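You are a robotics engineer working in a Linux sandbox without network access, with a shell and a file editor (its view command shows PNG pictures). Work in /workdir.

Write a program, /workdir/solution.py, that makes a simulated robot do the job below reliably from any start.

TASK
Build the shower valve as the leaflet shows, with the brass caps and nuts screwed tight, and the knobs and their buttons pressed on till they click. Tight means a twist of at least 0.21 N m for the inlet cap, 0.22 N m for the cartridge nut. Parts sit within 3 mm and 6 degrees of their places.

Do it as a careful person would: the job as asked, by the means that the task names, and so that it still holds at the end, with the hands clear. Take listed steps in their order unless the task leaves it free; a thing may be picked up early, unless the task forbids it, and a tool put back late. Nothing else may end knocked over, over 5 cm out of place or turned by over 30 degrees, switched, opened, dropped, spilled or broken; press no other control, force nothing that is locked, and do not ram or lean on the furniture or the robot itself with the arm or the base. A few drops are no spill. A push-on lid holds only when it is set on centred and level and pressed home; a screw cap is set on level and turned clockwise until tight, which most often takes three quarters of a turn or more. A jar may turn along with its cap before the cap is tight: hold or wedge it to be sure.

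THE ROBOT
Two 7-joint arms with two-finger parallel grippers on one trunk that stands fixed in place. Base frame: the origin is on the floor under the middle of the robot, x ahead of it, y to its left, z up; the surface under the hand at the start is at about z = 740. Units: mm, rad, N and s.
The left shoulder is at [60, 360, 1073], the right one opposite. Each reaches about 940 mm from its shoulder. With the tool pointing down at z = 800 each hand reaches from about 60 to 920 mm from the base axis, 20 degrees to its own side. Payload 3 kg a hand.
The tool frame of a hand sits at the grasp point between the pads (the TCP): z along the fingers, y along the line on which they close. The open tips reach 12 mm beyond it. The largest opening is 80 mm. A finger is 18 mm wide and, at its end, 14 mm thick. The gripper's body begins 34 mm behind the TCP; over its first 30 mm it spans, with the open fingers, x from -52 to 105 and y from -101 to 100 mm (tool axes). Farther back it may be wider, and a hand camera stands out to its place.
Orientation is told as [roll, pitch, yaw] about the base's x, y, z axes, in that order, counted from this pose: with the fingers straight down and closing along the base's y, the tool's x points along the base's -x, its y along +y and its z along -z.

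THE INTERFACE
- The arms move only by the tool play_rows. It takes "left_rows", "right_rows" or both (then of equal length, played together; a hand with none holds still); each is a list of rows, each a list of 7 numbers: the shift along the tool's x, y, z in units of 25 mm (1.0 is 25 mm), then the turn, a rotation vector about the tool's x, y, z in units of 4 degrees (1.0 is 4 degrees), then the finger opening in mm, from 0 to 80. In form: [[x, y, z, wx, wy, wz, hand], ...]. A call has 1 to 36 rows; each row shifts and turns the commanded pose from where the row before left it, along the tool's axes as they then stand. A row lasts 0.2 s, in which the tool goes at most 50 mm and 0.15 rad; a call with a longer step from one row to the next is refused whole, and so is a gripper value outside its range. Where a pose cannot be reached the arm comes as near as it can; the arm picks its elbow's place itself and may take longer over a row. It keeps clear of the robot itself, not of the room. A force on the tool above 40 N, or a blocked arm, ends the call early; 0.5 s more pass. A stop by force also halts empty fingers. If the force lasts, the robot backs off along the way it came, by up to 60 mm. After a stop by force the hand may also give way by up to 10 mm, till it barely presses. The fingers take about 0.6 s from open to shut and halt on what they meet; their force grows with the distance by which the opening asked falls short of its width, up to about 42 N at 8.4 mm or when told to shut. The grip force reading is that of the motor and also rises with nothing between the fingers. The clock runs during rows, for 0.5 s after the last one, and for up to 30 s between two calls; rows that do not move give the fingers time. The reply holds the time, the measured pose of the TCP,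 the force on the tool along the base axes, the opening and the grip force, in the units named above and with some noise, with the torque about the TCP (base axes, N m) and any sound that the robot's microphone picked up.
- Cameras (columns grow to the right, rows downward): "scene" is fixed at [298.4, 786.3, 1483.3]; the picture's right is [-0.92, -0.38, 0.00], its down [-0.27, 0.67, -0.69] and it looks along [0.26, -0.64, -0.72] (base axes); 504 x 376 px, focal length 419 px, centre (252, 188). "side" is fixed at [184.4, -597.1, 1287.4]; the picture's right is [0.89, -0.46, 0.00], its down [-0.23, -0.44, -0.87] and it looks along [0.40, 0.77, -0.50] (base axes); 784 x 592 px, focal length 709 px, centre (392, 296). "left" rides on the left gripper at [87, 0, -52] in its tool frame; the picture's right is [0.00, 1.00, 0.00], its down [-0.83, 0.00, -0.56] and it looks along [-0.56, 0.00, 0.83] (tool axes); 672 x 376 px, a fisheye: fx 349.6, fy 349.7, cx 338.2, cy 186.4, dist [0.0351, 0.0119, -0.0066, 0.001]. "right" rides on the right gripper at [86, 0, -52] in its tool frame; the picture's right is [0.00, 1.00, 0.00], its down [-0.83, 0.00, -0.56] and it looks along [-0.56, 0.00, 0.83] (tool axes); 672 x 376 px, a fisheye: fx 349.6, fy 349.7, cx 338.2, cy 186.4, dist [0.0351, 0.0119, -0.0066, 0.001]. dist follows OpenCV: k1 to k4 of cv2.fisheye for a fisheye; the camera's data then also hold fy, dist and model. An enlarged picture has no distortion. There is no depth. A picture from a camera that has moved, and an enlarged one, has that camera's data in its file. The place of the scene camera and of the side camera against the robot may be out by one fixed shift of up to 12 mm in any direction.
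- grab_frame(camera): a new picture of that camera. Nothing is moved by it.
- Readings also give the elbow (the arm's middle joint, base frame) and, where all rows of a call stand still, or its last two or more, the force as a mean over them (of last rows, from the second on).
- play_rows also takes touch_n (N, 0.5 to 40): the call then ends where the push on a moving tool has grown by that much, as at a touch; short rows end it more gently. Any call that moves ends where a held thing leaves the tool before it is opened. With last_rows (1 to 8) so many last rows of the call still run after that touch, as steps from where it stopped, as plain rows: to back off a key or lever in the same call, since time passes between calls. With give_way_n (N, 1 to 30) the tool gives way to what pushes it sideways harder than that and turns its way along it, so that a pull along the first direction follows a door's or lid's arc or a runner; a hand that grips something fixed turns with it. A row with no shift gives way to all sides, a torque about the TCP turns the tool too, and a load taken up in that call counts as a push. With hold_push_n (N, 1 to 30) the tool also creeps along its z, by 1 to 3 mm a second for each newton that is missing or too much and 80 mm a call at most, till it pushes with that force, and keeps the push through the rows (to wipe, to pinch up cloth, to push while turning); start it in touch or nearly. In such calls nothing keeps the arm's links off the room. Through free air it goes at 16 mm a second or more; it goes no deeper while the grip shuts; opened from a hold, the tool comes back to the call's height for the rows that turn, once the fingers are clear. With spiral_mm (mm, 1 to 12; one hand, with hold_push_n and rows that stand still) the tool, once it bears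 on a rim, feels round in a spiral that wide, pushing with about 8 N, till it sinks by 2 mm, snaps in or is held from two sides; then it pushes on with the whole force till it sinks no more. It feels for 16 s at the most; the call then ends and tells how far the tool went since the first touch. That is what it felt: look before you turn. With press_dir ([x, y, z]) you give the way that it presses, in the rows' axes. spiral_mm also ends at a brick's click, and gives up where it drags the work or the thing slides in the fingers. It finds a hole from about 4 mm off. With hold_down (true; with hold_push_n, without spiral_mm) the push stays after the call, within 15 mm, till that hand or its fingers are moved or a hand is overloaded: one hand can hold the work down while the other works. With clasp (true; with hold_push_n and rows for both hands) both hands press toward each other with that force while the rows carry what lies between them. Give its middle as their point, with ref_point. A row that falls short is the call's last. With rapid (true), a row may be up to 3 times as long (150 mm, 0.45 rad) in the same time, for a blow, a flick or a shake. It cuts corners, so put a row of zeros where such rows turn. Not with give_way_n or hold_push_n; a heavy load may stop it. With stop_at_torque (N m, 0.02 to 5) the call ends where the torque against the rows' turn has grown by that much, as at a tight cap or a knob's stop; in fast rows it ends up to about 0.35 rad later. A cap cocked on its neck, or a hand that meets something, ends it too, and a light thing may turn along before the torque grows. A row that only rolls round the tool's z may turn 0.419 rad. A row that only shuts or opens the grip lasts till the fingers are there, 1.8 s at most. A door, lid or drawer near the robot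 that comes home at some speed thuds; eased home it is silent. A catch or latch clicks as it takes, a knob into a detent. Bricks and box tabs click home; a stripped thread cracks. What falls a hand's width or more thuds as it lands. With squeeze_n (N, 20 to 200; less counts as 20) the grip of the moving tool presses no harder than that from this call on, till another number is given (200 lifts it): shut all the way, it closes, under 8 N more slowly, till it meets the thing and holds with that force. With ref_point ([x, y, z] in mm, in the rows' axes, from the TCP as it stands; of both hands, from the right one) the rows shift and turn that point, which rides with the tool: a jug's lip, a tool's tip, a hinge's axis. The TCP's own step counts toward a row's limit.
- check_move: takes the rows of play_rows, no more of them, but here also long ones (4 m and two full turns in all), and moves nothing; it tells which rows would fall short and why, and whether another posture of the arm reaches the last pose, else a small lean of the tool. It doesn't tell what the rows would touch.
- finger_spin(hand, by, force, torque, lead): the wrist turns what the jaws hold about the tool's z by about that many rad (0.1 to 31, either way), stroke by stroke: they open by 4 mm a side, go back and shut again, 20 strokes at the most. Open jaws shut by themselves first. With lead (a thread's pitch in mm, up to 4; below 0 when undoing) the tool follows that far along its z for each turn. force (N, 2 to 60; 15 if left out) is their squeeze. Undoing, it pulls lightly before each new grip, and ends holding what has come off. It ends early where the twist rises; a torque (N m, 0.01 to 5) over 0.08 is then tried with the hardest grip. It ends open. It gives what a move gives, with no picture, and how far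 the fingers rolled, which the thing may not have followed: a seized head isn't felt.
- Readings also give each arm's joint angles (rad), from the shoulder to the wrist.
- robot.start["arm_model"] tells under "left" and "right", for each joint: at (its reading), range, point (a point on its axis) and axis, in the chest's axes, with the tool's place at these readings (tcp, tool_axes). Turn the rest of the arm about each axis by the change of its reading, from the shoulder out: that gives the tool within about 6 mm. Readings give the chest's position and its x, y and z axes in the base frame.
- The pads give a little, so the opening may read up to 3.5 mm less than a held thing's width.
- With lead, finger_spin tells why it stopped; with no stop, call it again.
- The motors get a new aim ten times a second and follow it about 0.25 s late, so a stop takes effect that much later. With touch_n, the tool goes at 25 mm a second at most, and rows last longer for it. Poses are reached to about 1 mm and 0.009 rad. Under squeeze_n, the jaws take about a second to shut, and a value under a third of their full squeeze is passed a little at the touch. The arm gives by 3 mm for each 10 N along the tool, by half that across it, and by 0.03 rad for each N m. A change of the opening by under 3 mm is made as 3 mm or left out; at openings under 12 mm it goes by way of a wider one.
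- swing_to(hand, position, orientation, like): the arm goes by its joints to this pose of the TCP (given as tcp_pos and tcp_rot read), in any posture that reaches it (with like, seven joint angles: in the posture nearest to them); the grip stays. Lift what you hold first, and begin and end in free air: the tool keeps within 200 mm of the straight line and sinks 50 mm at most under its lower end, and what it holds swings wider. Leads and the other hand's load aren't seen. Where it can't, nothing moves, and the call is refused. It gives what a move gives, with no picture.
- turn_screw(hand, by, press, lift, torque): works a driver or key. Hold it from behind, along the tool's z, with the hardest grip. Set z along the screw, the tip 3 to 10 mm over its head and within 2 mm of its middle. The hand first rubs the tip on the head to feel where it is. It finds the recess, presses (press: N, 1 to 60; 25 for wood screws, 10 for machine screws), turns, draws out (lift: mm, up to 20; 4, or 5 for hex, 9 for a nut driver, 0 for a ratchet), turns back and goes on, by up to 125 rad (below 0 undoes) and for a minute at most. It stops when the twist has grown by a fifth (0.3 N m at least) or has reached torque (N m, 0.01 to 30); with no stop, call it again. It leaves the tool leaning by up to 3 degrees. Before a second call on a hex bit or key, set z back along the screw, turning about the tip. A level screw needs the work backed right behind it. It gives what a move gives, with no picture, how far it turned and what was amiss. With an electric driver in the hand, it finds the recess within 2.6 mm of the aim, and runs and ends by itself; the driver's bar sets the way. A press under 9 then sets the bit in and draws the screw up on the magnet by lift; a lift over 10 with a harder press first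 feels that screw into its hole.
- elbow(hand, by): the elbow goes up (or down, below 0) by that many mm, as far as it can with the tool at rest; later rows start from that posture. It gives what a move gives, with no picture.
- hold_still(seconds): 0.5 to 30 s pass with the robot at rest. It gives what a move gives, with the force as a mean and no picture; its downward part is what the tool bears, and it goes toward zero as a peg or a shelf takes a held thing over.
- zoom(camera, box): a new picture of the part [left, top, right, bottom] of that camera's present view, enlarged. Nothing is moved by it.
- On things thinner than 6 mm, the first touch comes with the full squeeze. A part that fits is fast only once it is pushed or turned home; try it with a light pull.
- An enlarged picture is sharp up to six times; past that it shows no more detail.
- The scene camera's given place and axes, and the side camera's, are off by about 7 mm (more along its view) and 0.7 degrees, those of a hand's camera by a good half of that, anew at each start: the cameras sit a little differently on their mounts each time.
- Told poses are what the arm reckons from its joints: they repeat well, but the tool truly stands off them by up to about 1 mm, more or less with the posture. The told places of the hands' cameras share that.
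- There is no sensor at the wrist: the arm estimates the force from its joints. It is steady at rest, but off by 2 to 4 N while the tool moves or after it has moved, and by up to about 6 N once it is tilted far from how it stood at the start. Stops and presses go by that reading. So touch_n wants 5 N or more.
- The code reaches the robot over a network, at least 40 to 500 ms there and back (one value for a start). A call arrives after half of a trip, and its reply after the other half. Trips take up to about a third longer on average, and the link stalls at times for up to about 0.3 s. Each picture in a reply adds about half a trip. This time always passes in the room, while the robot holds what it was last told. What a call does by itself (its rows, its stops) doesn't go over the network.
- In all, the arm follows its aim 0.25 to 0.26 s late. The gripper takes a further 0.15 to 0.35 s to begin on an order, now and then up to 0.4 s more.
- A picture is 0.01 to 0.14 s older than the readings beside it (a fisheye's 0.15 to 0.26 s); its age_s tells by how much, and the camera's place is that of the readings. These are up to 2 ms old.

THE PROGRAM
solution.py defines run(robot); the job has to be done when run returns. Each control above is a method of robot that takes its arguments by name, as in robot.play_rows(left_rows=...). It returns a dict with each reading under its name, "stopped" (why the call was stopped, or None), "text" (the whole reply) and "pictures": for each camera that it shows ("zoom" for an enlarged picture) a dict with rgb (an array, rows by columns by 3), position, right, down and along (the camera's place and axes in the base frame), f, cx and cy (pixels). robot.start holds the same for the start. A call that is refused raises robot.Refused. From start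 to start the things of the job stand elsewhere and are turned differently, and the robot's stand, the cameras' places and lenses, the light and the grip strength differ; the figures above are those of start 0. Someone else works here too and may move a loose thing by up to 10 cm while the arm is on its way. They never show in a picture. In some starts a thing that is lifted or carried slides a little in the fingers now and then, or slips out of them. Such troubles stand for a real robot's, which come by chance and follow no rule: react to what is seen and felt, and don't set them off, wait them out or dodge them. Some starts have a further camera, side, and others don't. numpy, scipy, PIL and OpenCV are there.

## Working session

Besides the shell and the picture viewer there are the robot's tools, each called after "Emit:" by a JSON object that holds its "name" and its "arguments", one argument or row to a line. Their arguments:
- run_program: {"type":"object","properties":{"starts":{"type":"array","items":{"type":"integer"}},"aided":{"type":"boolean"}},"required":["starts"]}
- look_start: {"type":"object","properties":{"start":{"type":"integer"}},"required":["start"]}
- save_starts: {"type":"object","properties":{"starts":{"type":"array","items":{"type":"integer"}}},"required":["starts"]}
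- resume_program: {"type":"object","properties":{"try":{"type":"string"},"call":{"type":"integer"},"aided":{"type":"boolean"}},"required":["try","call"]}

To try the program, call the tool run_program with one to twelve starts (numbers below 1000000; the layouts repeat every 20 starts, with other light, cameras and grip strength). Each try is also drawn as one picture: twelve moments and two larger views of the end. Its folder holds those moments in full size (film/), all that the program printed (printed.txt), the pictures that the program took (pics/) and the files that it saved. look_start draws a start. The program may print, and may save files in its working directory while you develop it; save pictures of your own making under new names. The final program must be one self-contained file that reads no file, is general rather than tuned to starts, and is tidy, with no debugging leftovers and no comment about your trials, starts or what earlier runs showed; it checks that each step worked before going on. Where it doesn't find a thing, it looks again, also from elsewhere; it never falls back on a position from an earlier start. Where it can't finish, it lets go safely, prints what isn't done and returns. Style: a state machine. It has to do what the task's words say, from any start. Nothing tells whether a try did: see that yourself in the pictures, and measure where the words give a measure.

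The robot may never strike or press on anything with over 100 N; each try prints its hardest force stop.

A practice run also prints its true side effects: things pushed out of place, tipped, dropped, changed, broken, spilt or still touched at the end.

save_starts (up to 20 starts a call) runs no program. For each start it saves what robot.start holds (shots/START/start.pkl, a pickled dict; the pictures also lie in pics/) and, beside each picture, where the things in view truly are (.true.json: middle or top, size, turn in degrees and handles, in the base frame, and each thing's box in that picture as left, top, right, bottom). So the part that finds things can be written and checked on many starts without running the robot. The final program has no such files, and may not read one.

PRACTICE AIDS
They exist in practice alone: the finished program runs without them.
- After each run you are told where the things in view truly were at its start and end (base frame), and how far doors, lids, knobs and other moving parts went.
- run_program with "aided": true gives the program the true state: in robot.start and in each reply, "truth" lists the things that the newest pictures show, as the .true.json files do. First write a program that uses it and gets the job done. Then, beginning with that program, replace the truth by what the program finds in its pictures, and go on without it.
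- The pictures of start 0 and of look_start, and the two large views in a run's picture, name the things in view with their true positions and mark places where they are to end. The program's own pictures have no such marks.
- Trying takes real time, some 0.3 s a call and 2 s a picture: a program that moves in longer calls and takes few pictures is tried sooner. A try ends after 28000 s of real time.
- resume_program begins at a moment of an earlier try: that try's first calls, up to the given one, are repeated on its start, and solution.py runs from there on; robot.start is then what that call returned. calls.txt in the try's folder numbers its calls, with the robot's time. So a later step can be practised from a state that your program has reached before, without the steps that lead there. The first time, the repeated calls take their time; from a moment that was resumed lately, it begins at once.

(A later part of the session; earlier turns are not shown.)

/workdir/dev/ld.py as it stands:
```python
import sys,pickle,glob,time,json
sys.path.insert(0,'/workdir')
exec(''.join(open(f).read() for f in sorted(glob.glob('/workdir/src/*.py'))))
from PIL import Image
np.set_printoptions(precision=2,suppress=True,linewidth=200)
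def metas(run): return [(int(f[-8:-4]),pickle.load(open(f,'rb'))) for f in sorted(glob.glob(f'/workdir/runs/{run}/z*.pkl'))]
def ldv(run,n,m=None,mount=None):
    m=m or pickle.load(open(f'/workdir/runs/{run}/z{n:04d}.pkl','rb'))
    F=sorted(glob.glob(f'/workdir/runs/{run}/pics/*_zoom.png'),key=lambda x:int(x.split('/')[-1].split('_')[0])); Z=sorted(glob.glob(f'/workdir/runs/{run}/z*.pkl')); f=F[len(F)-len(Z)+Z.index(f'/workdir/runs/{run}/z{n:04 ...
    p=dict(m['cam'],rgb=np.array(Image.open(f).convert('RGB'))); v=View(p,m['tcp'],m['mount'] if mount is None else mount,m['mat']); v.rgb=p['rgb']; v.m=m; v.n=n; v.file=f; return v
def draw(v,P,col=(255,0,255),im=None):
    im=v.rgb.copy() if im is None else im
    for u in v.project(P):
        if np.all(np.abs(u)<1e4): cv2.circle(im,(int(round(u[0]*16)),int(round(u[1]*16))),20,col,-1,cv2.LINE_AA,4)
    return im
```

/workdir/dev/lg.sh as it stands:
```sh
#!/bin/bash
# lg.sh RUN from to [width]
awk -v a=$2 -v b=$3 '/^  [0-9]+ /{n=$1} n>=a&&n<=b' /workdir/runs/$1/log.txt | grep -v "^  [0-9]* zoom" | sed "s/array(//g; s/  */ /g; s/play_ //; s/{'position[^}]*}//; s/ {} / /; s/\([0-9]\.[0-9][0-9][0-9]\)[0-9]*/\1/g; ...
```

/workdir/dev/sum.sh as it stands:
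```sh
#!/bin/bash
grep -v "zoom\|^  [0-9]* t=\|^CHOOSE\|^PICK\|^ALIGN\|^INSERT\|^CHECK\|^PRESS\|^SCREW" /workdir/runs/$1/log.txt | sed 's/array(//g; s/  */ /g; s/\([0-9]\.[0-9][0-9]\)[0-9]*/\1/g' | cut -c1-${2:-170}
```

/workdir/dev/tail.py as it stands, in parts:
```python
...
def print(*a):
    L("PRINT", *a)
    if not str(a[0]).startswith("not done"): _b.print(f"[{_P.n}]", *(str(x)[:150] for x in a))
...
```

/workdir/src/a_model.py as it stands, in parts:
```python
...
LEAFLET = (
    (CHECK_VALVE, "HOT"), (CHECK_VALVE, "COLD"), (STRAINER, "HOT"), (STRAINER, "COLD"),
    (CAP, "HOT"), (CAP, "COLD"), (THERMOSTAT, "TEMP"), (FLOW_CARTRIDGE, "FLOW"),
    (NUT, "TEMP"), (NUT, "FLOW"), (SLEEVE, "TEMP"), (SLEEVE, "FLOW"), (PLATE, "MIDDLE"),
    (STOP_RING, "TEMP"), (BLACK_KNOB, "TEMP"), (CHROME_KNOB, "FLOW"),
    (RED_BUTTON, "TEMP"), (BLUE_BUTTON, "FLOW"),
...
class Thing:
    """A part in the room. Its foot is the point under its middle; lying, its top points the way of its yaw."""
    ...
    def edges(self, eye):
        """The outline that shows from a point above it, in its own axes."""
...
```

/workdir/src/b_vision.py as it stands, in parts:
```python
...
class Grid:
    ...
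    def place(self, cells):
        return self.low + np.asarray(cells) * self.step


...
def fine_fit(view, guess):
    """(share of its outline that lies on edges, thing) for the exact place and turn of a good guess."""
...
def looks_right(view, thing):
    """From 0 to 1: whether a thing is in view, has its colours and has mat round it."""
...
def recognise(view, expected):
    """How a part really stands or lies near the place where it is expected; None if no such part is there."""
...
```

Emit:
{"name": "run_program", "arguments": {
  "starts": [60,61,62,63],
  "aided": true
}}

```text
start 60: the program ran to its end; ended at 2067 s after 981 calls; force stops 0; side effects: none; picture: runs/046_start60/film.png
truly, at the start (base frame, mm): check valve middle [532.0, 257.0, 750.0], turned 148.0 degrees; gauze strainer middle [462.0, 258.0, 747.0], turned -50.0 degrees; check valve middle [555.0, -136.0, 750.0], turned 63.0 degrees; gauze strainer middle [714.0, 9.0, 747.0], turned 98.0 degrees; thermostat cartridge middle [600.0, -249.0, 772.0], turned -31.0 degrees; chrome sleeve middle [664.0, 454.0, 760.0], turned -147.0 degrees; flow cartridge middle [569.0, 320.0, 772.0], turned -35.0 degrees; chrome sleeve middle [616.0, -136.0, 760.0], turned -145.0 degrees; trim plate middle [765.0, 300.0, 754.0], turned -90.0 degrees; stop ring middle [794.0, 72.0, 745.0], turned 35.0 degrees; inlet cap middle [550.0, 521.0, 753.0], turned -122.0 degrees; inlet cap middle [506.0, -100.0, 753.0], turned -151.0 degrees; cartridge nut middle [480.0, 440.0, 748.0], turned -156.0 degrees; black knob middle [479.0, 143.0, 753.0], turned 158.0 degrees; red knob button middle [442.0, -170.0, 748.0], turned -152.0 degrees; cartridge nut middle [495.0, 27.0, 748.0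], turned -140.0 degrees
truly, at the end (base frame, mm): check valve middle [630.0, 198.0, 790.0], turned 150.0 degrees; gauze strainer middle [630.0, 2.0, 799.0], turned 115.0 degrees; check valve middle [630.0, 3.0, 790.0], turned -166.0 degrees; gauze strainer middle [630.0, 197.0, 799.0], turned -174.0 degrees; thermostat cartridge middle [734.0, 154.0, 754.0], turned -170.0 degrees; chrome sleeve middle [664.0, 454.0, 760.0], turned -147.0 degrees; flow cartridge middle [571.0, 335.0, 772.0], turned -37.0 degrees; chrome sleeve middle [603.0, -188.0, 760.0], turned -67.0 degrees; trim plate middle [768.0, 300.0, 754.0], turned -88.0 degrees; stop ring middle [794.0, 72.0, 745.0], turned 35.0 degrees; inlet cap middle [630.0, 198.0, 796.0], turned -95.0 degrees; inlet cap middle [630.0, 2.0, 796.0], turned -94.0 degrees; cartridge nut middle [480.0, 440.0, 748.0], turned -156.0 degrees; black knob middle [479.0, 143.0, 753.0], turned 158.0 degrees; red knob button middle [442.0, -170.0, 748.0], turned -152.0 degrees; cartridge nut middle [495.0, 27.0, 748.0], turned -140.0 degrees
fitted 6 calls 981 clock 2067.2

start 61: the program ran to its end; ended at 862 s after 534 calls; force stops 0; side effects: none; picture: runs/046_start61/film.png
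truly, at the start (base frame, mm): check valve middle [552.0, 359.0, 750.0], turned -109.0 degrees; gauze strainer middle [419.0, 411.0, 747.0], turned 30.0 degrees; check valve middle [417.0, -254.0, 750.0], turned 114.0 degrees; gauze strainer middle [582.0, -144.0, 747.0], turned -61.0 degrees; thermostat cartridge middle [634.0, -178.0, 772.0], turned 103.0 degrees; chrome sleeve middle [427.0, 205.0, 760.0], turned 53.0 degrees; flow cartridge middle [624.0, 37.0, 772.0], turned 92.0 degrees; chrome sleeve middle [469.0, -358.0, 760.0], turned -172.0 degrees; trim plate middle [615.0, 200.0, 754.0], turned -90.0 degrees; stop ring middle [346.0, -245.0, 745.0], turned -19.0 degrees; inlet cap middle [358.0, 130.0, 753.0], turned 93.0 degrees; inlet cap middle [355.0, -57.0, 753.0], turned -169.0 degrees; cartridge nut middle [340.0, 0.0, 748.0], turned 6.0 degrees; black knob middle [526.0, 163.0, 753.0], turned -6.0 degrees; red knob button middle [347.0, -322.0, 748.0], turned -130.0 degrees; cartridge nut middle [578.0, -212.0, 748.0], turned -107.0 degrees
truly, at the end (base frame, mm): check valve middle [330.0, 288.0, 748.0], turned -120.0 degrees; gauze strainer middle [419.0, 411.0, 747.0], turned 30.0 degrees; check valve middle [480.0, 97.0, 790.0], turned 114.0 degrees; gauze strainer middle [582.0, -144.0, 747.0], turned -61.0 degrees; thermostat cartridge middle [634.0, -178.0, 772.0], turned 103.0 degrees; chrome sleeve middle [427.0, 205.0, 760.0], turned 53.0 degrees; flow cartridge middle [624.0, 37.0, 772.0], turned 92.0 degrees; chrome sleeve middle [469.0, -358.0, 760.0], turned -172.0 degrees; trim plate middle [615.0, 200.0, 754.0], turned -90.0 degrees; stop ring middle [346.0, -245.0, 745.0], turned -19.0 degrees; inlet cap middle [358.0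, 130.0, 753.0], turned 93.0 degrees; inlet cap middle [355.0, -57.0, 753.0], turned -169.0 degrees; cartridge nut middle [340.0, 0.0, 748.0], turned 6.0 degrees; black knob middle [526.0, 163.0, 753.0], turned -6.0 degrees; red knob button middle [347.0, -322.0, 748.0], turned -130.0 degrees; cartridge nut middle [578.0, -212.0, 748.0], turned -107.0 degrees
fitted 1 calls 534 clock 862.0

start 62: the program ran to its end; ended at 2316 s after 1353 calls; force stops 0; side effects: hk sleeve0 on the floor; picture: runs/046_start62/film.png
truly, at the start (base frame, mm): check valve middle [463.0, -67.0, 750.0], turned 128.0 degrees; gauze strainer middle [585.0, 338.0, 747.0], turned -5.0 degrees; check valve middle [414.0, -89.0, 750.0], turned 93.0 degrees; gauze strainer middle [465.0, -172.0, 747.0], turned 116.0 degrees; thermostat cartridge middle [442.0, -380.0, 772.0], turned 144.0 degrees; chrome sleeve middle [487.0, 147.0, 760.0], turned 0.0 degrees; flow cartridge middle [708.0, -93.0, 772.0], turned -31.0 degrees; chrome sleeve middle [663.0, -202.0, 760.0], turned -119.0 degrees; trim plate middle [715.0, 200.0, 754.0], turned -90.0 degrees; stop ring middle [677.0, -376.0, 745.0], turned 50.0 degrees; inlet cap middle [419.0, 102.0, 753.0], turned -153.0 degrees; inlet cap middle [520.0, -318.0, 753.0], turned -80.0 degrees; cartridge nut middle [566.0, 243.0, 748.0], turned 141.0 degrees; black knob middle [735.0, 21.0, 753.0], turned -2.0 degrees; red knob button middle [542.0, -241.0, 748.0], turned 75.0 degrees; cartridge nut middle [461.0, -232.0, 748.0], turned 145.0 degrees
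truly, at the end (base frame, mm): check valve middle [579.0, -98.0, 790.0], turned -143.0 degrees; gauze strainer middle [515.0, -78.0, 747.0], turned 136.0 degrees; check valve middle [579.0, 98.0, 790.0], turned 91.0 degrees; gauze strainer middle [580.0, -97.0, 799.0], turned -167.0 degrees; thermostat cartridge middle [439.0, -76.0, 754.0], turned -65.0 degrees; chrome sleeve middle [1034.0, -768.0, 25.0], turned 133.0 degrees; flow cartridge middle [580.0, -36.0, 804.0], turned -17.0 degrees; chrome sleeve middle [581.0, -36.0, 800.0], turned -121.0 degrees; trim plate middle [581.0, 0.0, 813.0], turned -90.0 degrees; stop ring middle [642.0, 24.0, 745.0], turned 139.0 degrees; inlet cap middle [580.0, -98.0, 796.0], turned -52.0 degrees; inlet cap middle [580.0, 98.0, 796.0], turned -25.0 degrees; cartridge nut middle [580.0, 36.0, 794.0], turned 44.0 degrees; black knob middle [737.0, 21.0, 753.0], turned -1.0 degrees; red knob button middle [542.0, -241.0, 748.0], turned 75.0 degrees; cartridge nut middle [580.0, -36.0, 794.0], turned -140.0 degrees
fitted 13 calls 1353 clock 2315.5

start 63: the program ran to its end; ended at 2176 s after 1213 calls; force stops 1, the hardest at 131 N; side effects: none; picture: runs/046_start63/film.png
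truly, at the start (base frame, mm): check valve middle [426.0, 249.0, 750.0], turned 173.0 degrees; gauze strainer middle [384.0, 238.0, 747.0], turned -23.0 degrees; check valve middle [382.0, -337.0, 750.0], turned 23.0 degrees; gauze strainer middle [345.0, -45.0, 747.0], turned -176.0 degrees; thermostat cartridge middle [391.0, -71.0, 772.0], turned -39.0 degrees; chrome sleeve middle [539.0, 410.0, 760.0], turned -147.0 degrees; flow cartridge middle [377.0, 310.0, 772.0], turned 37.0 degrees; chrome sleeve middle [469.0, -404.0, 760.0], turned 7.0 degrees; trim plate middle [665.0, 200.0, 754.0], turned -90.0 degrees; stop ring middle [447.0, -49.0, 745.0], turned -159.0 degrees; inlet cap middle [390.0, 82.0, 753.0], turned 6.0 degrees; inlet cap middle [485.0, -279.0, 753.0], turned -30.0 degrees; cartridge nut middle [446.0, 361.0, 748.0], turned -128.0 degrees; black knob middle [424.0, 176.0, 753.0], turned 169.0 degrees; red knob button middle [411.0, -137.0, 748.0], turned 22.0 degrees; cartridge nut middle [606.0, -187.0, 748.0], turned 132.0 degrees
truly, at the end (base frame, mm): check valve middle [531.0, -98.0, 790.0], turned -88.0 degrees; gauze strainer middle [531.0, 98.0, 799.0], turned 32.0 degrees; check valve middle [531.0, 98.0, 790.0], turned 68.0 degrees; gauze strainer middle [530.0, -98.0, 799.0], turned -172.0 degrees; thermostat cartridge middle [531.0, 36.0, 804.0], turned -42.0 degrees; chrome sleeve middle [524.0, 31.0, 815.0], turned -151.0 degrees; flow cartridge middle [378.0, -108.0, 754.0], turned 45.0 degrees; chrome sleeve middle [469.0, -404.0, 760.0], turned 7.0 degrees; trim plate middle [665.0, 200.0, 754.0], turned -90.0 degrees; stop ring middle [447.0, -50.0, 745.0], turned -161.0 degrees; inlet cap middle [530.0, 98.0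, 796.0], turned 104.0 degrees; inlet cap middle [530.0, -98.0, 796.0], turned -97.0 degrees; cartridge nut middle [530.0, -36.0, 794.0], turned -85.0 degrees; black knob middle [424.0, 176.0, 753.0], turned 169.0 degrees; red knob button middle [411.0, -137.0, 748.0], turned 22.0 degrees; cartridge nut middle [530.0, 36.0, 794.0], turned -172.0 degrees
fitted 10 calls 1213 clock 2176.3
```

```bash
cd /workdir && for s in 60 61 62 63; do echo "== $s"; grep "DROP" runs/046_start$s/log.txt | sed 's/array(//g; s/  */ /g; s/[][(),'"'"']//g; s/\. / /g' | cut -c1-150; done; grep -n "above 40\|blocked\|force on the tool" runs/046_start63/log.txt | grep -v TOUCH | cut -c1-330
```

```text
== 60
 DROP check valve HOT row 5/22 at -46 -13 foot 65 -> -101 -109 8 moved -56 -95 tilt 90 
 DROP check valve COLD row 3/24 at -12 18 foot 65 -> -63 68 8 moved -51 51 tilt 90 
 DROP gauze strainer HOT row 5/14 at -53 14 foot 68 -> -116 73 7 moved -64 60 tilt 180 
 DROP gauze strainer COLD row 6/24 at -43 74 foot 65 ->  -76 -135 11 moved  -34 -208 tilt 91 
 DROP inlet cap HOT row 17/20 at -62 277 foot 11 -> -54 268 13 moved  8 -8 tilt 0 
 DROP inlet cap COLD row 4/12 at  -9 -32 foot 77 -> -71 304 15 moved -63 336 tilt 89 LOST back 590 now 626
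 DROP thermostat car TEMP row 2/25 at -0 0 foot 65 -> 98 20 14 moved 98 21 tilt 84 
== 61
 DROP check valve HOT row 10/24 at -135 96 foot 11 -> -119 96 8 moved 16 1 tilt 90 
== 62
 DROP check valve HOT row 7/15 at -82 -6 foot 18 -> -83 -11 10 moved -1 -5 tilt 0 
 DROP check valve COLD row 4/16 at -33 9 foot 65 -> -113 -18 8 moved -80 -27 tilt 90 
 DROP gauze strainer HOT row 10/16 at  51 143 foot 11 ->  45 145 7 moved -6 2 tilt 0 
 DROP gauze strainer COLD row 8/12 at -89 -19 foot 23 -> -94 -25 7 moved -6 -5 tilt 0 
 DROP inlet cap HOT row 2/13 at -0 -0 foot 77 -> 86 6 15 moved 86 6 tilt 89 
 DROP inlet cap COLD row 3/14 at -16 -1 foot 77 -> -132 -7 16 moved -116 -6 tilt 90 
 DROP thermostat car TEMP row 4/31 at -38 0 foot 65 -> -195 -17 14 moved -157 -17 tilt 84 
 DROP gone
 DROP flow cartridge FLOW row 8/12 at  94 -21 foot 11 -> 101 -28 32 moved  7 -7 tilt 0 
 DROP cartridge nut TEMP row 4/17 at -3 37 foot 107 -> -98 30 8 moved -96 -6 tilt 0 
 DROP cartridge nut FLOW row 4/19 at -26 5 foot 107 -> -103 44 9 moved -77 39 tilt 180 
 DROP chrome sleeve TEMP row 5/15 at -44 11 foot 107 ->  454 -804 -715 moved  498 -815 tilt 90 LOST back 1150 now 1184
 DROP gone
 DROP stop ring TEMP row 6/28 at  44 -14 foot 102 ->  62 -12 5 moved 17 3 tilt 0 LOST back 1316 now 1351
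== 63
 DROP check valve HOT row 8/19 at -39 85 foot 11 -> -38 100 8 moved  0 15 tilt 90 
 DROP check valve COLD row 5/29 at 45 8 foot 65 ->  88 160 10 moved  42 153 tilt 0 
 DROP gauze strainer HOT row 7/18 at -44 72 foot 44 ->  -8 110 7 moved 36 38 tilt 180 
 DROP gauze strainer COLD row 10/14 at  -87 -103 foot 11 ->  -54 -100 7 moved 32 4 tilt 0 
 DROP inlet cap HOT row 13/21 at -111 -10 foot 11 -> -105 -8 13 moved 6 2 tilt 0 
 DROP inlet cap COLD row 2/15 at 0 0 foot 77 -> -144 -356 16 moved -144 -355 tilt 90 LOST back 510 now 568
 DROP thermostat car TEMP row 11/13 at -139 -106 foot 11 -> -138 -106 32 moved 1 1 tilt 0 
 DROP flow cartridge FLOW row 3/23 at -13 13 foot 65 -> -152 -72 14 moved -139 -85 tilt 84 
 DROP gone
 DROP cartridge nut TEMP row 2/21 at -0 -0 foot 107 ->  75 -210 8 moved  75 -209 tilt 0 
 DROP cartridge nut FLOW row 18/27 at -152 233 foot 26 -> -153 233 8 moved -1 1 tilt 0 
646:  543 t=979.8 play_ r n=4 {'hold_push_n': 10, 'spiral_mm': 5} p=[518.8, -109.6, 819.1] r=[0.005, 0.002, -2.489] F=[-8.3, 0.7, 8.5] Tz=0.12 w=0.0 g=31.5 q=[0.4, 0.4, 0.1, 2.3, -0.1, 0.4, -3.2] row 4 (right hand): the force on the tool passed its limit at 131 N (the readings are from after the stop) ['the right tool went since
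```

```bash
cd /workdir && dev/lg.sh 046_start63 529 550 330 | sed 's/ q=\[[^]]*\]//'
```

```text
 529 r n=36 {touch_n: 8.0} p=[530.9,-99.4,838.7] r=[-0.002,-0.004,-2.484] F=[-0.4,-0.7,0.9] Tz=0.02 w=0.0 g=33.4 row 30 (right hand): TOUCH 
 530 r n=13 {touch_n: 8.0} p=[530.4,-99.3,838.6] r=[-0.002,-0.002,-2.484] F=[0.2,-0.6,1.2] Tz=-0.07 w=0.0 g=33.6 row 4 (right hand): TOUCH 
 531 r n=14 {touch_n: 12} p=[530.9,-98.6,837.7] r=[0.002,0.0,-2.484] F=[0.3,-0.7,1.2] Tz=-0.08 w=0.0 g=33.2 row 5 (right hand): TOUCH 
 532 r n=4 p=[529.6,-99.4,913.8] r=[0.0,0.002,-2.484] F=[-1.0,0.3,-0.1] Tz=0.16 w=0.0 g=33.0 
 533 swing r n=0  p=[530.4,-99.1,914.8] r=[0.0,0.002,-2.482] F=[-1.3,0.1,-0.1] Tz=0.04 w=0.0 g=33.5 
PRINT the inlet cap is not home yet,15.5 mm over its seat
RETAKE 5 call 533
 534 r n=5 p=[530.4,-98.2,851.7] r=[0.002,0.002,-2.482] F=[0.3,0.0,0.6] Tz=0.03 w=44.2 g=0.1 
 535 r n=16 {touch_n: 8.0} p=[530.6,-99.0,821.7] r=[0.002,0.002,-2.484] F=[-0.2,0.2,0.4] Tz=0.19 w=44.2 g=0.1 
 536 r n=1 p=[530.5,-99.0,821.6] r=[0.002,0.002,-2.484] F=[-0.2,0.2,0.3] Tz=0.16 w=32.2 g=0.1 
 537 r n=1 {squeeze_n: 200} p=[530.9,-98.3,822.4] r=[0.0,0.003,-2.484] F=[1.3,1.8,2.6] Tz=0.12 w=27.4 g=42.6 
INSERT 5 call 537
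 538 r n=10 {touch_n: 8.0} p=[530.6,-98.9,822.2] r=[0.002,0.002,-2.484] F=[0.5,0.0,0.9] Tz=0.12 w=26.3 g=42.9 row 3 (right hand): TOUCH 
 539 r n=10 {touch_n: 8.0} p=[530.6,-99.0,822.1] r=[0.002,0.002,-2.484] F=[-0.3,-0.9,0.8] Tz=0.1 w=26.3 g=42.6 row 3 (right hand): TOUCH 
 540 r n=4 {hold_push_n: 10,spiral_mm: 3} p=[524.4,-102.5,816.9] r=[-0.002,-0.005,-2.485] F=[0.0,-0.4,-0.2] Tz=0.02 w=26.0 g=42.7 row 4 (right hand): it sank and bears again,or is held from two sides [the right tool went since the first touch: [-6.2,-3.6,-5.5]]
 541 r n=8 {touch_n: 8.0} p=[524.5,-102.5,816.9] r=[-0.002,-0.004,-2.485] F=[0.1,-0.5,0.2] Tz=0.02 w=26.0 g=43.0 row 3 (right hand): TOUCH 
 542 r n=8 {touch_n: 8.0} p=[524.5,-102.6,816.8] r=[-0.002,-0.004,-2.485] F=[0.0,-0.7,-0.1] Tz=0.06 w=26.0 g=42.8 row 3 (right hand): TOUCH 
 543 r n=4 {hold_push_n: 10,spiral_mm: 5} p=[518.8,-109.6,819.1] r=[0.005,0.002,-2.489] F=[-8.3,0.7,8.5] Tz=0.12 w=0.0 g=31.5 row 4 (right hand): the force on the tool passed its limit at 131 N (the readings are from after the stop) [the right tool went since the first touch: [-5.6,-7.1,2.5]]
 544 r n=9 {touch_n: 8.0} p=[521.5,-110.4,819.3] r=[0.007,0.002,-2.492] F=[0.2,-0.5,0.4] Tz=-0.07 w=0.0 g=31.7 row 3 (right hand): TOUCH 
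 545 r n=9 {touch_n: 8.0} p=[520.4,-110.4,819.2] r=[0.007,0.002,-2.492] F=[-0.4,-0.5,1.6] Tz=0.04 w=0.0 g=31.6 row 3 (right hand): TOUCH 
PRINT INSERT: the inlet cap does not go in
RECOVER 5 call 545
CHECK 5 call 545
 546 r n=1 p=[520.3,-110.4,819.1] r=[0.007,0.002,-2.492] F=[0.3,-0.2,-0.3] Tz=-0.02 w=40.0 g=0.0 
 547 r n=2 p=[520.3,-110.5,847.9] r=[0.007,0.003,-2.492] F=[0.5,-0.6,-0.1] Tz=-0.14 w=40.0 g=0.0 
 548 r n=1 p=[532.0,-100.2,847.5] r=[0.005,0.002,-2.492] F=[-0.3,-0.7,0.6] Tz=-0.07 w=40.0 g=0.1 
 549 r n=1 p=[532.0,-100.2,847.5] r=[0.003,-0.005,-2.492] F=[-0.3,-1.1,0.5] Tz=-0.03 w=0.0 g=33.9 
 550 r n=18 {touch_n: 8.0} p=[532.0,-100.1,819.2] r=[0.004,-0.007,-2.492] F=[-0.5,-0.6,2.3] Tz=0.09 w=0.0 g=34.0 row 18 (right hand): TOUCH 
```

```bash
cd /workdir && grep "PRINT" runs/046_start60/log.txt | tail -22 | cut -c1-170; echo; grep "PRINT" runs/046_start61/log.txt | head -22| cut -c1-170; echo;  grep "PRINT" runs/046_start63/log.txt | grep -v "practice\|not done" | tail -12| cut -c1-170
```

```text
PRINT PICK: the fingers did not find the thermostat cartridge
PRINT PICK: the thermostat cartridge has to be taken in another way
PRINT PICK: the fingers did not find the thermostat cartridge
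PRINT PICK: the thermostat cartridge has to be taken in another way
PRINT PICK: the fingers did not find the thermostat cartridge
PRINT PICK: the thermostat cartridge has to be taken in another way
PRINT PICK: the thermostat cartridge has to be taken in another way
PRINT CHOOSE: no hand can get at the thermostat cartridge
PRINT PICK: the thermostat cartridge has to be taken in another way
PRINT PICK: the fingers did not find the thermostat cartridge
PRINT not done: thermostat cartridge on TEMP
PRINT not done: flow cartridge on FLOW
PRINT not done: cartridge nut on TEMP
PRINT not done: cartridge nut on FLOW
PRINT not done: chrome sleeve on TEMP
PRINT not done: chrome sleeve on FLOW
PRINT not done: trim plate on MIDDLE
PRINT not done: stop ring on TEMP
PRINT not done: black knob on TEMP
PRINT not done: chrome knob on FLOW
PRINT not done: red knob button on TEMP
PRINT not done: blue knob button on FLOW

PRINT CARRY: practice drop
PRINT PICK: the check valve has to be taken in another way
PRINT fitted: check valve on HOT
PRINT PICK: the fingers did not find the check valve
PRINT PICK: the check valve is not where it was
PRINT PICK: the check valve has to be taken in another way
PRINT PICK: it found no way there; nothing moved
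PRINT PICK: it found no way there; nothing moved
PRINT PICK: it found no way there; nothing moved
PRINT PICK: it found no way there; nothing moved
PRINT PICK: it found no way there; nothing moved
PRINT PICK: it found no way there; nothing moved
PRINT PICK: it found no way there; nothing moved
PRINT PICK: it found no way there; nothing moved
PRINT PICK: it found no way there; nothing moved
PRINT PICK: it found no way there; nothing moved
PRINT PICK: it found no way there; nothing moved
PRINT PICK: it found no way there; nothing moved
PRINT not done: check valve on COLD
PRINT not done: gauze strainer on HOT
PRINT not done: gauze strainer on COLD
PRINT not done: inlet cap on HOT

PRINT PICK: the flow cartridge is not where it was
PRINT fitted: cartridge nut on TEMP
PRINT fitted: cartridge nut on FLOW
PRINT the chrome sleeve is not home yet, 19.5 mm over its seat
PRINT RETAKE: the hand met something beside the chrome sleeve
PRINT the chrome sleeve is not home yet, 19.7 mm over its seat
PRINT RETAKE: the hand met something beside the chrome sleeve
PRINT the chrome sleeve is not home yet, 19.5 mm over its seat
PRINT RETAKE: the hand met something beside the chrome sleeve
PRINT the chrome sleeve is not home yet, 19.5 mm over its seat
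PRINT RETAKE: the hand met something beside the chrome sleeve
PRINT the chrome sleeve is not home yet, 20.0 mm over its seat
```

```bash
cd /workdir && n=$(grep -n "DROP thermostat" runs/046_start60/log.txt | cut -d: -f1); sed -n "$n,\$p" runs/046_start60/log.txt | grep -v zoom | sed "s/array(//g; s/  */ /g; s/play_ //; s/{'position[^}]*}//; s/ {} / /; s/\([0-9]\.[0-9][0-9]\)[0-9]*/\1/g; s/'//g; s/ t=[0-9.]*//; s/, /,/g; s/ q=\[[^]]*\]//; s/np.float64//; s/ Tz=[-0-9.]*//" | cut -c1-170 | sed -n 1,42p
```

```text
 DROP thermostat car TEMP row 2/25 at [-0. 0.] foot 65 -> ([98.,20.,14.]),moved,[98.,21.]),tilt,84) 
CHOOSE 6 call 843
 thermostat cartridge left [724. 168. 740.] yaw -1.05 pitch 0.00 gap 14 cpu 0.3
PICK 6 call 844
 845 l n=13 p=[744.5,132.5,905.1] r=[-0.00,0.00,-1.04] F=[-1.9,-0.4,1.3] w=32.0 g=0.1 
 recognise thermostat cartridge ([726.07,166.8 ,740. ]),(-1.12),1.6) truth-found ([ 2.93,-9.8 ,0.6 ]),84,-151.0,[733.0,776.0])
PRINT PICK: the thermostat cartridge has to be taken in another way
RECOVER 6 call 846
 847 l n=1 p=[744.6,132.5,915.0] r=[-0.00,0.00,-1.04] F=[-0.7,-0.1,1.0] w=32.0 g=0.0 
CHOOSE 6 call 847
 thermostat cartridge left [726.07 166.8 740. ] yaw -2.69 pitch 0.00 gap 12 cpu 0.1
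PICK 6 call 848
 849 l n=18 p=[688.5,148.5,896.9] r=[-0.00,0.00,-2.68] F=[-0.9,-0.7,0.5] w=78.1 g=0.2 
 850 swing l n=0  p=[689.0,148.6,896.5] r=[0.00,-0.00,-2.69] F=[-0.9,-1.3,1.8] w=78.1 g=0.1 
 recognise thermostat cartridge ([725.68,166.83,740. ]),(-1.15),1.6) truth-found ([ 3.32,-9.83,0.6 ]),84,-151.0,[733.0,776.0])
 852 l n=3 p=[725.7,166.3,831.3] r=[0.0,0.0,-2.71] F=[-1.9,-0.5,1.4] w=78.1 g=0.0 
 853 l n=18 {touch_n: 8.0} p=[726.6,166.7,762.3] r=[0.00,0.00,-2.71] F=[-1.2,-0.3,5.8] w=77.9 g=0.1 
 854 l n=1 {squeeze_n: 200} p=[727.8,166.6,766.7] r=[0.01,0.00,-2.71] F=[0.6,-0.6,10.3] w=38.2 g=36.2 
 855 l n=1 p=[727.6,166.5,766.6] r=[0.01,0.00,-2.71] F=[-0.1,-0.6,0.5] w=78.2 g=0.1 
PRINT PICK: the fingers did not find the thermostat cartridge
RECOVER 6 call 855
 856 l n=7 p=[725.3,166.7,914.5] r=[0.00,-0.00,-2.71] F=[-0.4,-0.7,0.3] w=78.2 g=0.1 
CHOOSE 6 call 856
SEARCH_NEAR 6 call 856
 858 l n=26 p=[595.9,166.3,1059.9] r=[0.00,0.0,0.0] F=[-0.3,-1.2,1.2] w=78.2 g=0.0 
 861 l n=7 p=[685.6,226.7,1059.8] r=[0.00,0.0,0.0] F=[-1.0,-0.5,1.1] w=78.2 g=0.0 
 862 swing l n=0  p=[685.9,226.9,1060.1] r=[0.00,-0.00,0.0] F=[-0.5,-1.5,0.4] w=78.2 g=0.2 
 865 l n=7 p=[749.6,166.8,1060.3] r=[-0.00,0.0,0.00] F=[-0.3,-0.6,0.5] w=78.2 g=0.0 
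 868 l n=7 p=[686.1,106.8,1060.1] r=[-0.00,0.0,0.00] F=[0.3,-1.1,-0.1] w=78.2 g=0.0 
 loose [(trim plat,[766.,301.])),(cartridge,[480.,440.])),(chrome sl,[665.,454.])),(chrome sl,[ 603.,-187.])),(black kno,[480.,143.])),(red knob ,[ 442.,-170.])),(chrome 
CHOOSE 6 call 869
 thermostat cartridge left [724. 166. 740.] yaw -0.26 pitch 0.00 gap 14 cpu 0.3
PICK 6 call 870
 871 l n=9 p=[764.3,155.3,904.8] r=[0.00,-0.00,-0.26] F=[-1.7,-0.1,1.3] w=32.2 g=0.1 
 recognise thermostat cartridge ([727.47,165.16,740. ]),(-1.13),1.6) truth-found ([ 2.53,-10.16,0.6 ]),84,-152.0,[732.0,776.0])
PRINT PICK: the thermostat cartridge has to be taken in another way
RECOVER 6 call 872
 873 l n=1 p=[763.9,155.5,914.9] r=[0.00,-0.00,-0.26] F=[-0.3,-0.2,1.3] w=32.2 g=0.1 
CHOOSE 6 call 873
 thermostat cartridge left [727.47 165.16 740. ] yaw 0.44 pitch 0.00 gap 10 cpu 0.1
PICK 6 call 874
 875 l n=11 p=[765.2,182.8,896.1] r=[-0.00,-0.00,0.43] F=[-0.6,-0.4,1.3] w=77.9 g=0.0 
```

```bash
cd /workdir && n=$(grep -n "no way there" runs/046_start61/log.txt | head -1 | cut -d: -f1); sed -n "$((n-42)),$((n+14))p" runs/046_start61/log.txt | grep -v zoom | sed "s/array(//g; s/  */ /g; s/play_ //; s/{'position[^}]*}//; s/ {} / /; s/\([0-9]\.[0-9][0-9]\)[0-9]*/\1/g; s/'//g; s/ t=[0-9.]*//; s/, /,/g; s/np.float64//; s/ Tz=[-0-9.]*//; s/ F=\[[^]]*\]//" | cut -c1-170 | tail -32; grep -n -A3 "did not find" runs/046_start61/log.txt | head -3 | cut -c1-100;  grep -B7 "did not find" runs/046_start61/log.txt | cut -c1-200
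```

```text
 check valve right [327.49 289.68 740. ] yaw -0.46 pitch 0.00 gap 36 cpu 0.1
PICK 1 call 345
 346 r n=21 p=[364.6,270.4,891.0] r=[0.00,-0.00,-0.46] w=30.2 g=0.1 q=[1.3,0.7,-0.2,1.6,0.2,0.9,1.5] 
 recognise check valve ([327.34,289.37,740. ]),(2.67),1.6) truth-found ([ 0.66,-0.37,0. ]),90,-117.0,[739.0,757.0])
 348 r n=3 p=[327.4,289.7,825.3] r=[0.00,-0.00,-0.47] w=30.2 g=0.0 q=[1.3,0.8,-0.2,1.6,0.2,0.8,1.6] 
 349 r n=18 {touch_n: 8.0} p=[327.7,289.3,754.8] r=[0.00,0.0,-0.47] w=30.2 g=0.1 q=[1.3,0.9,-0.2,1.5,0.2,0.7,1.5] 
 350 r n=1 {squeeze_n: 200} p=[327.8,289.3,754.8] r=[0.00,-0.00,-0.47] w=15.0 g=24.1 q=[1.3,0.9,-0.2,1.5,0.2,0.7,1.5] 
SET_ASIDE 1 call 350
 352 r n=9 p=[330.8,287.6,771.0] r=[0.00,0.0,-0.53] w=15.0 g=24.0 q=[1.3,0.9,-0.2,1.5,0.2,0.7,1.6] 
 353 r n=20 {touch_n: 8.0} p=[330.7,288.1,755.1] r=[0.00,0.0,-0.53] w=15.0 g=23.5 q=[1.3,0.9,-0.2,1.5,0.2,0.7,1.6] row 12 (right hand): TOUCH 
 354 r n=1 p=[330.7,288.1,755.1] r=[0.00,0.0,-0.53] w=34.1 g=0.0 q=[1.3,0.9,-0.2,1.5,0.2,0.7,1.6] 
 355 r n=7 p=[330.6,286.9,914.3] r=[0.0,0.0,-0.53] w=34.1 g=0.1 q=[1.3,0.6,-0.2,1.6,0.1,1.0,1.6] 
 356 swing r n=0  p=[329.9,287.5,914.7] r=[0.00,-0.00,-0.53] w=34.1 g=0.0 q=[1.2,0.6,0.0,1.6,-0.0,0.9,1.7] 
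CHOOSE 1 call 356
 357 check_move short right hand would fall short: row 6,7,8,9,10,11 (row 6: the arm would meet the other arm; short by 1.0 mm and 0.31 rad; no clear posture reaches 
 check valve right [330. 288. 740.] yaw 2.61 pitch 0.00 gap 22 cpu 0.1
PICK 1 call 358
 359 r n=29 p=[294.0,308.8,891.4] r=[-0.00,-0.00,2.60] w=30.0 g=0.0 q=[0.8,0.8,0.5,1.5,-0.4,1.0,-1.1] 
PRINT PICK: it found no way there; nothing moved
RECOVER 1 call 360
 361 r n=1 p=[293.8,309.0,915.3] r=[-0.00,-0.00,2.60] w=30.0 g=0.1 q=[0.8,0.7,0.6,1.5,-0.4,1.0,-1.1] 
CHOOSE 1 call 361
 362 check_move short right hand would fall short: row 3,4,5,6 (row 3: the arm would meet the other arm; short by 12.0 mm and 0.29 rad; no clear posture reaches the las
 check valve right [330. 288. 740.] yaw -0.53 pitch 0.00 gap 38 cpu 0.1
PICK 1 call 363
 364 r n=29 p=[365.6,266.6,890.5] r=[0.00,-0.00,-0.53] w=30.0 g=0.0 q=[1.1,0.7,0.0,1.6,-0.0,0.9,1.7] 
 recognise check valve ([330.25,288.59,740. ]),(2.61),1.6) truth-found ([-0.25,-0.59,0. ]),90,-121.0,[738.0,757.0])
 366 r n=3 p=[330.4,288.9,826.1] r=[0.00,-0.00,-0.53] w=30.0 g=0.1 q=[1.2,0.8,0.0,1.6,-0.0,0.8,1.7] 
 367 r n=18 {touch_n: 8.0} p=[330.0,288.4,754.8] r=[0.00,-0.00,-0.53] w=30.0 g=0.1 q=[1.2,0.9,0.0,1.5,-0.0,0.7,1.7] 
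 368 r n=1 {squeeze_n: 200} p=[330.0,288.4,754.9] r=[0.00,-0.00,-0.53] w=15.0 g=24.2 q=[1.2,0.9,0.0,1.5,-0.0,0.7,1.7] 
SET_ASIDE 1 call 368
 370 r n=9 p=[329.8,288.1,771.0] r=[0.00,-0.00,-0.53] w=15.0 g=24.0 q=[1.2,0.9,0.0,1.5,-0.0,0.7,1.7] 
316:PRINT PICK: the fingers did not find the check valve
317-RECOVER 1 call 296
318-  297 t=479.1 play_ r n=7 {} p=[330.3, 202.8, 915.2] r=[0.0, 0.002, 2.974] F=[0.5, -0.4, -1.7] T
  291 t=468.6 swing r n=0 {'position': [289.1023060149902, 210.97906891308597, 890.8691890109181], 'orientation': [0.0, 0.0, 2.972573733805061]} p=[289.0, 210.9, 890.4] r=[0.0, 0.0, 2.974] F=[1.4, -0.
  292 zoom [264, 0, 412, 148] tcp=[289.  210.9 890.4] cmd-meas=[0.1  0.08 0.47]
    recognise check valve (array([330.21, 203.45, 740.  ]), np.float64(-3.31), 1.6) truth-found (array([-0.21,  0.55,  0.  ]), 90, 80.0, [738.0, 759.0])
  293 t=470.5 play_ r n=3 {} p=[330.6, 203.9, 825.6] r=[0.001, 0.002, 2.974] F=[1.3, -0.6, 0.4] Tz=0.17 w=29.8 g=0.1 q=[1.1, 0.6, 0.0, 1.9, -0.0, 0.6, -1.8]  
  294 t=474.7 play_ r n=18 {'touch_n': 8.0} p=[329.9, 203.8, 755.4] r=[0.0, 0.002, 2.974] F=[0.6, 1.1, 0.3] Tz=0.13 w=29.8 g=0.0 q=[1.1, 0.7, 0.0, 1.9, -0.0, 0.5, -1.8]  
  295 t=475.9 play_ r n=1 {'squeeze_n': 200} p=[329.9, 203.8, 755.5] r=[0.0, 0.002, 2.974] F=[0.6, 1.2, 0.3] Tz=0.12 w=0.0 g=18.8 q=[1.1, 0.7, 0.0, 1.9, -0.0, 0.5, -1.8]  
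  296 t=477.1 play_ r n=1 {} p=[329.9, 203.8, 755.4] r=[0.0, 0.002, 2.974] F=[0.6, 1.2, 0.1] Tz=0.12 w=30.0 g=0.2 q=[1.1, 0.7, 0.0, 1.9, -0.0, 0.5, -1.8]  
PRINT PICK: the fingers did not find the check valve
```

```bash
cd /workdir && for s in 62 63; do n=$(grep -n "DROP [tf][hl][eo].*\(-195\|-152\)" runs/046_start$s/log.txt | cut -d: -f1); sed -n "$n,\$p" runs/046_start$s/log.txt | grep -v "zoom\|^  [0-9]* t=\|loose" | sed "s/array(//g; s/  */ /g; s/\([0-9]\.[0-9][0-9]\)[0-9]*/\1/g; s/'//g; s/np.float64//" | cut -c1-150 | sed -n 1,24p; echo; done
```

```text
 DROP thermostat car TEMP row 4/31 at [-38. 0.] foot 65 -> ([-195., -17., 14.]), moved, [-157., -17.]), tilt, 84) 
CHOOSE 6 call 719
 thermostat cartridge right [400. 18. 740.] yaw 1.57 pitch 0.00 gap 52 cpu 0.6
PICK 6 call 720
 recognise thermostat cartridge ([395.87, 17.67, 740. ]), (3.04), 1.6) truth-found ([-10.87, 1.33, 0.6 ]), 84, 89.0, [733.0, 775.0])
PRINT PICK: the thermostat cartridge has to be taken in another way
RECOVER 6 call 722
CHOOSE 6 call 723
 thermostat cartridge right [395.87 17.67 740. ] yaw -0.10 pitch -0.58 gap 57 cpu 0.1
PICK 6 call 724
 recognise thermostat cartridge None truth-found ([-10.87, 1.33, 0.6 ]), 84, 89.0, [733.0, 775.0])
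PRINT PICK: the thermostat cartridge is not where it was
RECOVER 6 call 726
CHOOSE 6 call 727
SEARCH_NEAR 6 call 727
CHOOSE 6 call 739
SEARCH_ALL 6 call 739
 DROP gone
CHOOSE 7 call 818
 flow cartridge right [707.6 -93.8 740. ] yaw 2.09 pitch 0.00 gap 14 cpu 0.4
SIGHT 7 call 821
 match [ 0.11 -0.32 0. ] 0.90
PICK 7 call 823
 recognise flow cartridge ([707.98, -93.73, 740. ]), (0.0), 0.0) truth-found ([ 0.02, 0.73, 10. ]), 0, -31.0, [740.0, 804.0])

 DROP flow cartridge FLOW row 3/23 at [-13. 13.] foot 65 -> ([-152., -72., 14.]), moved, [-139., -85.]), tilt, 84) 
CHOOSE 7 call 845
 flow cartridge right [ 368. -100. 740.] yaw 1.57 pitch 0.00 gap 21 cpu 0.5
PICK 7 call 846
 recognise flow cartridge ([ 370.59, -100.44, 740. ]), (-0.79), 1.6) truth-found ([ 7.41, -7.56, 0.6 ]), 84, 45.0, [736.0, 773.0])
PRINT PICK: the flow cartridge has to be taken in another way
RECOVER 7 call 848
CHOOSE 7 call 849
 flow cartridge right [ 370.59 -100.44 740. ] yaw 2.35 pitch -0.58 gap 12 cpu 0.1
PICK 7 call 850
 recognise flow cartridge None truth-found ([ 7.41, -7.56, 0.6 ]), 84, 45.0, [736.0, 773.0])
PRINT PICK: the flow cartridge is not where it was
RECOVER 7 call 852
CHOOSE 7 call 853
SEARCH_NEAR 7 call 853
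CHOOSE 7 call 866
SEARCH_ALL 7 call 866
 DROP gone
CHOOSE 8 call 944
 cartridge nut right [ 606.8 -187.6 740. ] yaw 3.14 pitch 0.00 gap 18 cpu 0.9
SIGHT 8 call 947
 match [-0.59 -0.48 0. ] 0.82
PICK 8 call 949
 recognise cartridge nut ([ 606.32, -187.91, 740. ]), (-0.0), 0.0) truth-found ([-0.32, 0.91, -0.5 ]), 0, 132.0, [740.0, 757.0])
```

```bash
cd /workdir/dev && cat > r4.py <<'E'
from ld import *
K={k.name:k for k,_ in LEAFLET}; ims=[]
for a in sys.argv[1:]:
    run,n=a.split(':'); v=ldv(run,int(n)); k,foot,yaw,tilt=v.m['thing']; e=Thing(K[k],foot,yaw,tilt)
    t=recognise(v,e); s,f=fine_fit(v,e); print(a,t and (t.foot-foot,t.yaw-yaw,fine_fit(v,t)[0]),'direct %.2f looks %.2f'%(s,looks_right(v,f)),f.foot-foot,f.yaw-yaw)
    f=t or f; ims.append(cv2.resize(draw(v,f.place(f.edges(v.position))[0]),(400,400)))
Image.fromarray(np.hstack(ims)).save('o.png')
E
python3 r4.py 046_start62:722 046_start62:726 046_start63:848 046_start63:852
```

```text
046_start62:722 (array([-4.13, -0.33,  0.  ]), np.float64(3.0417311730166725), np.float64(0.595795925706625)) direct 0.01 looks 0.03 [ 3.33 -4.81  0.  ] 0.00016886353014649758
046_start62:726 None direct 0.46 looks 0.71 [ 0.   -0.07  0.  ] 0.03412806946945768
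046_start63:848 (array([ 2.59, -0.44,  0.  ]), np.float64(-0.7870283373448708), np.float64(0.6875)) direct 0.00 looks 0.00 [-3.35 -1.62  0.  ] -0.004421569658041249
046_start63:852 None direct 0.44 looks 0.71 [-0.05 -0.44  0.  ] -0.019773211804594903
```

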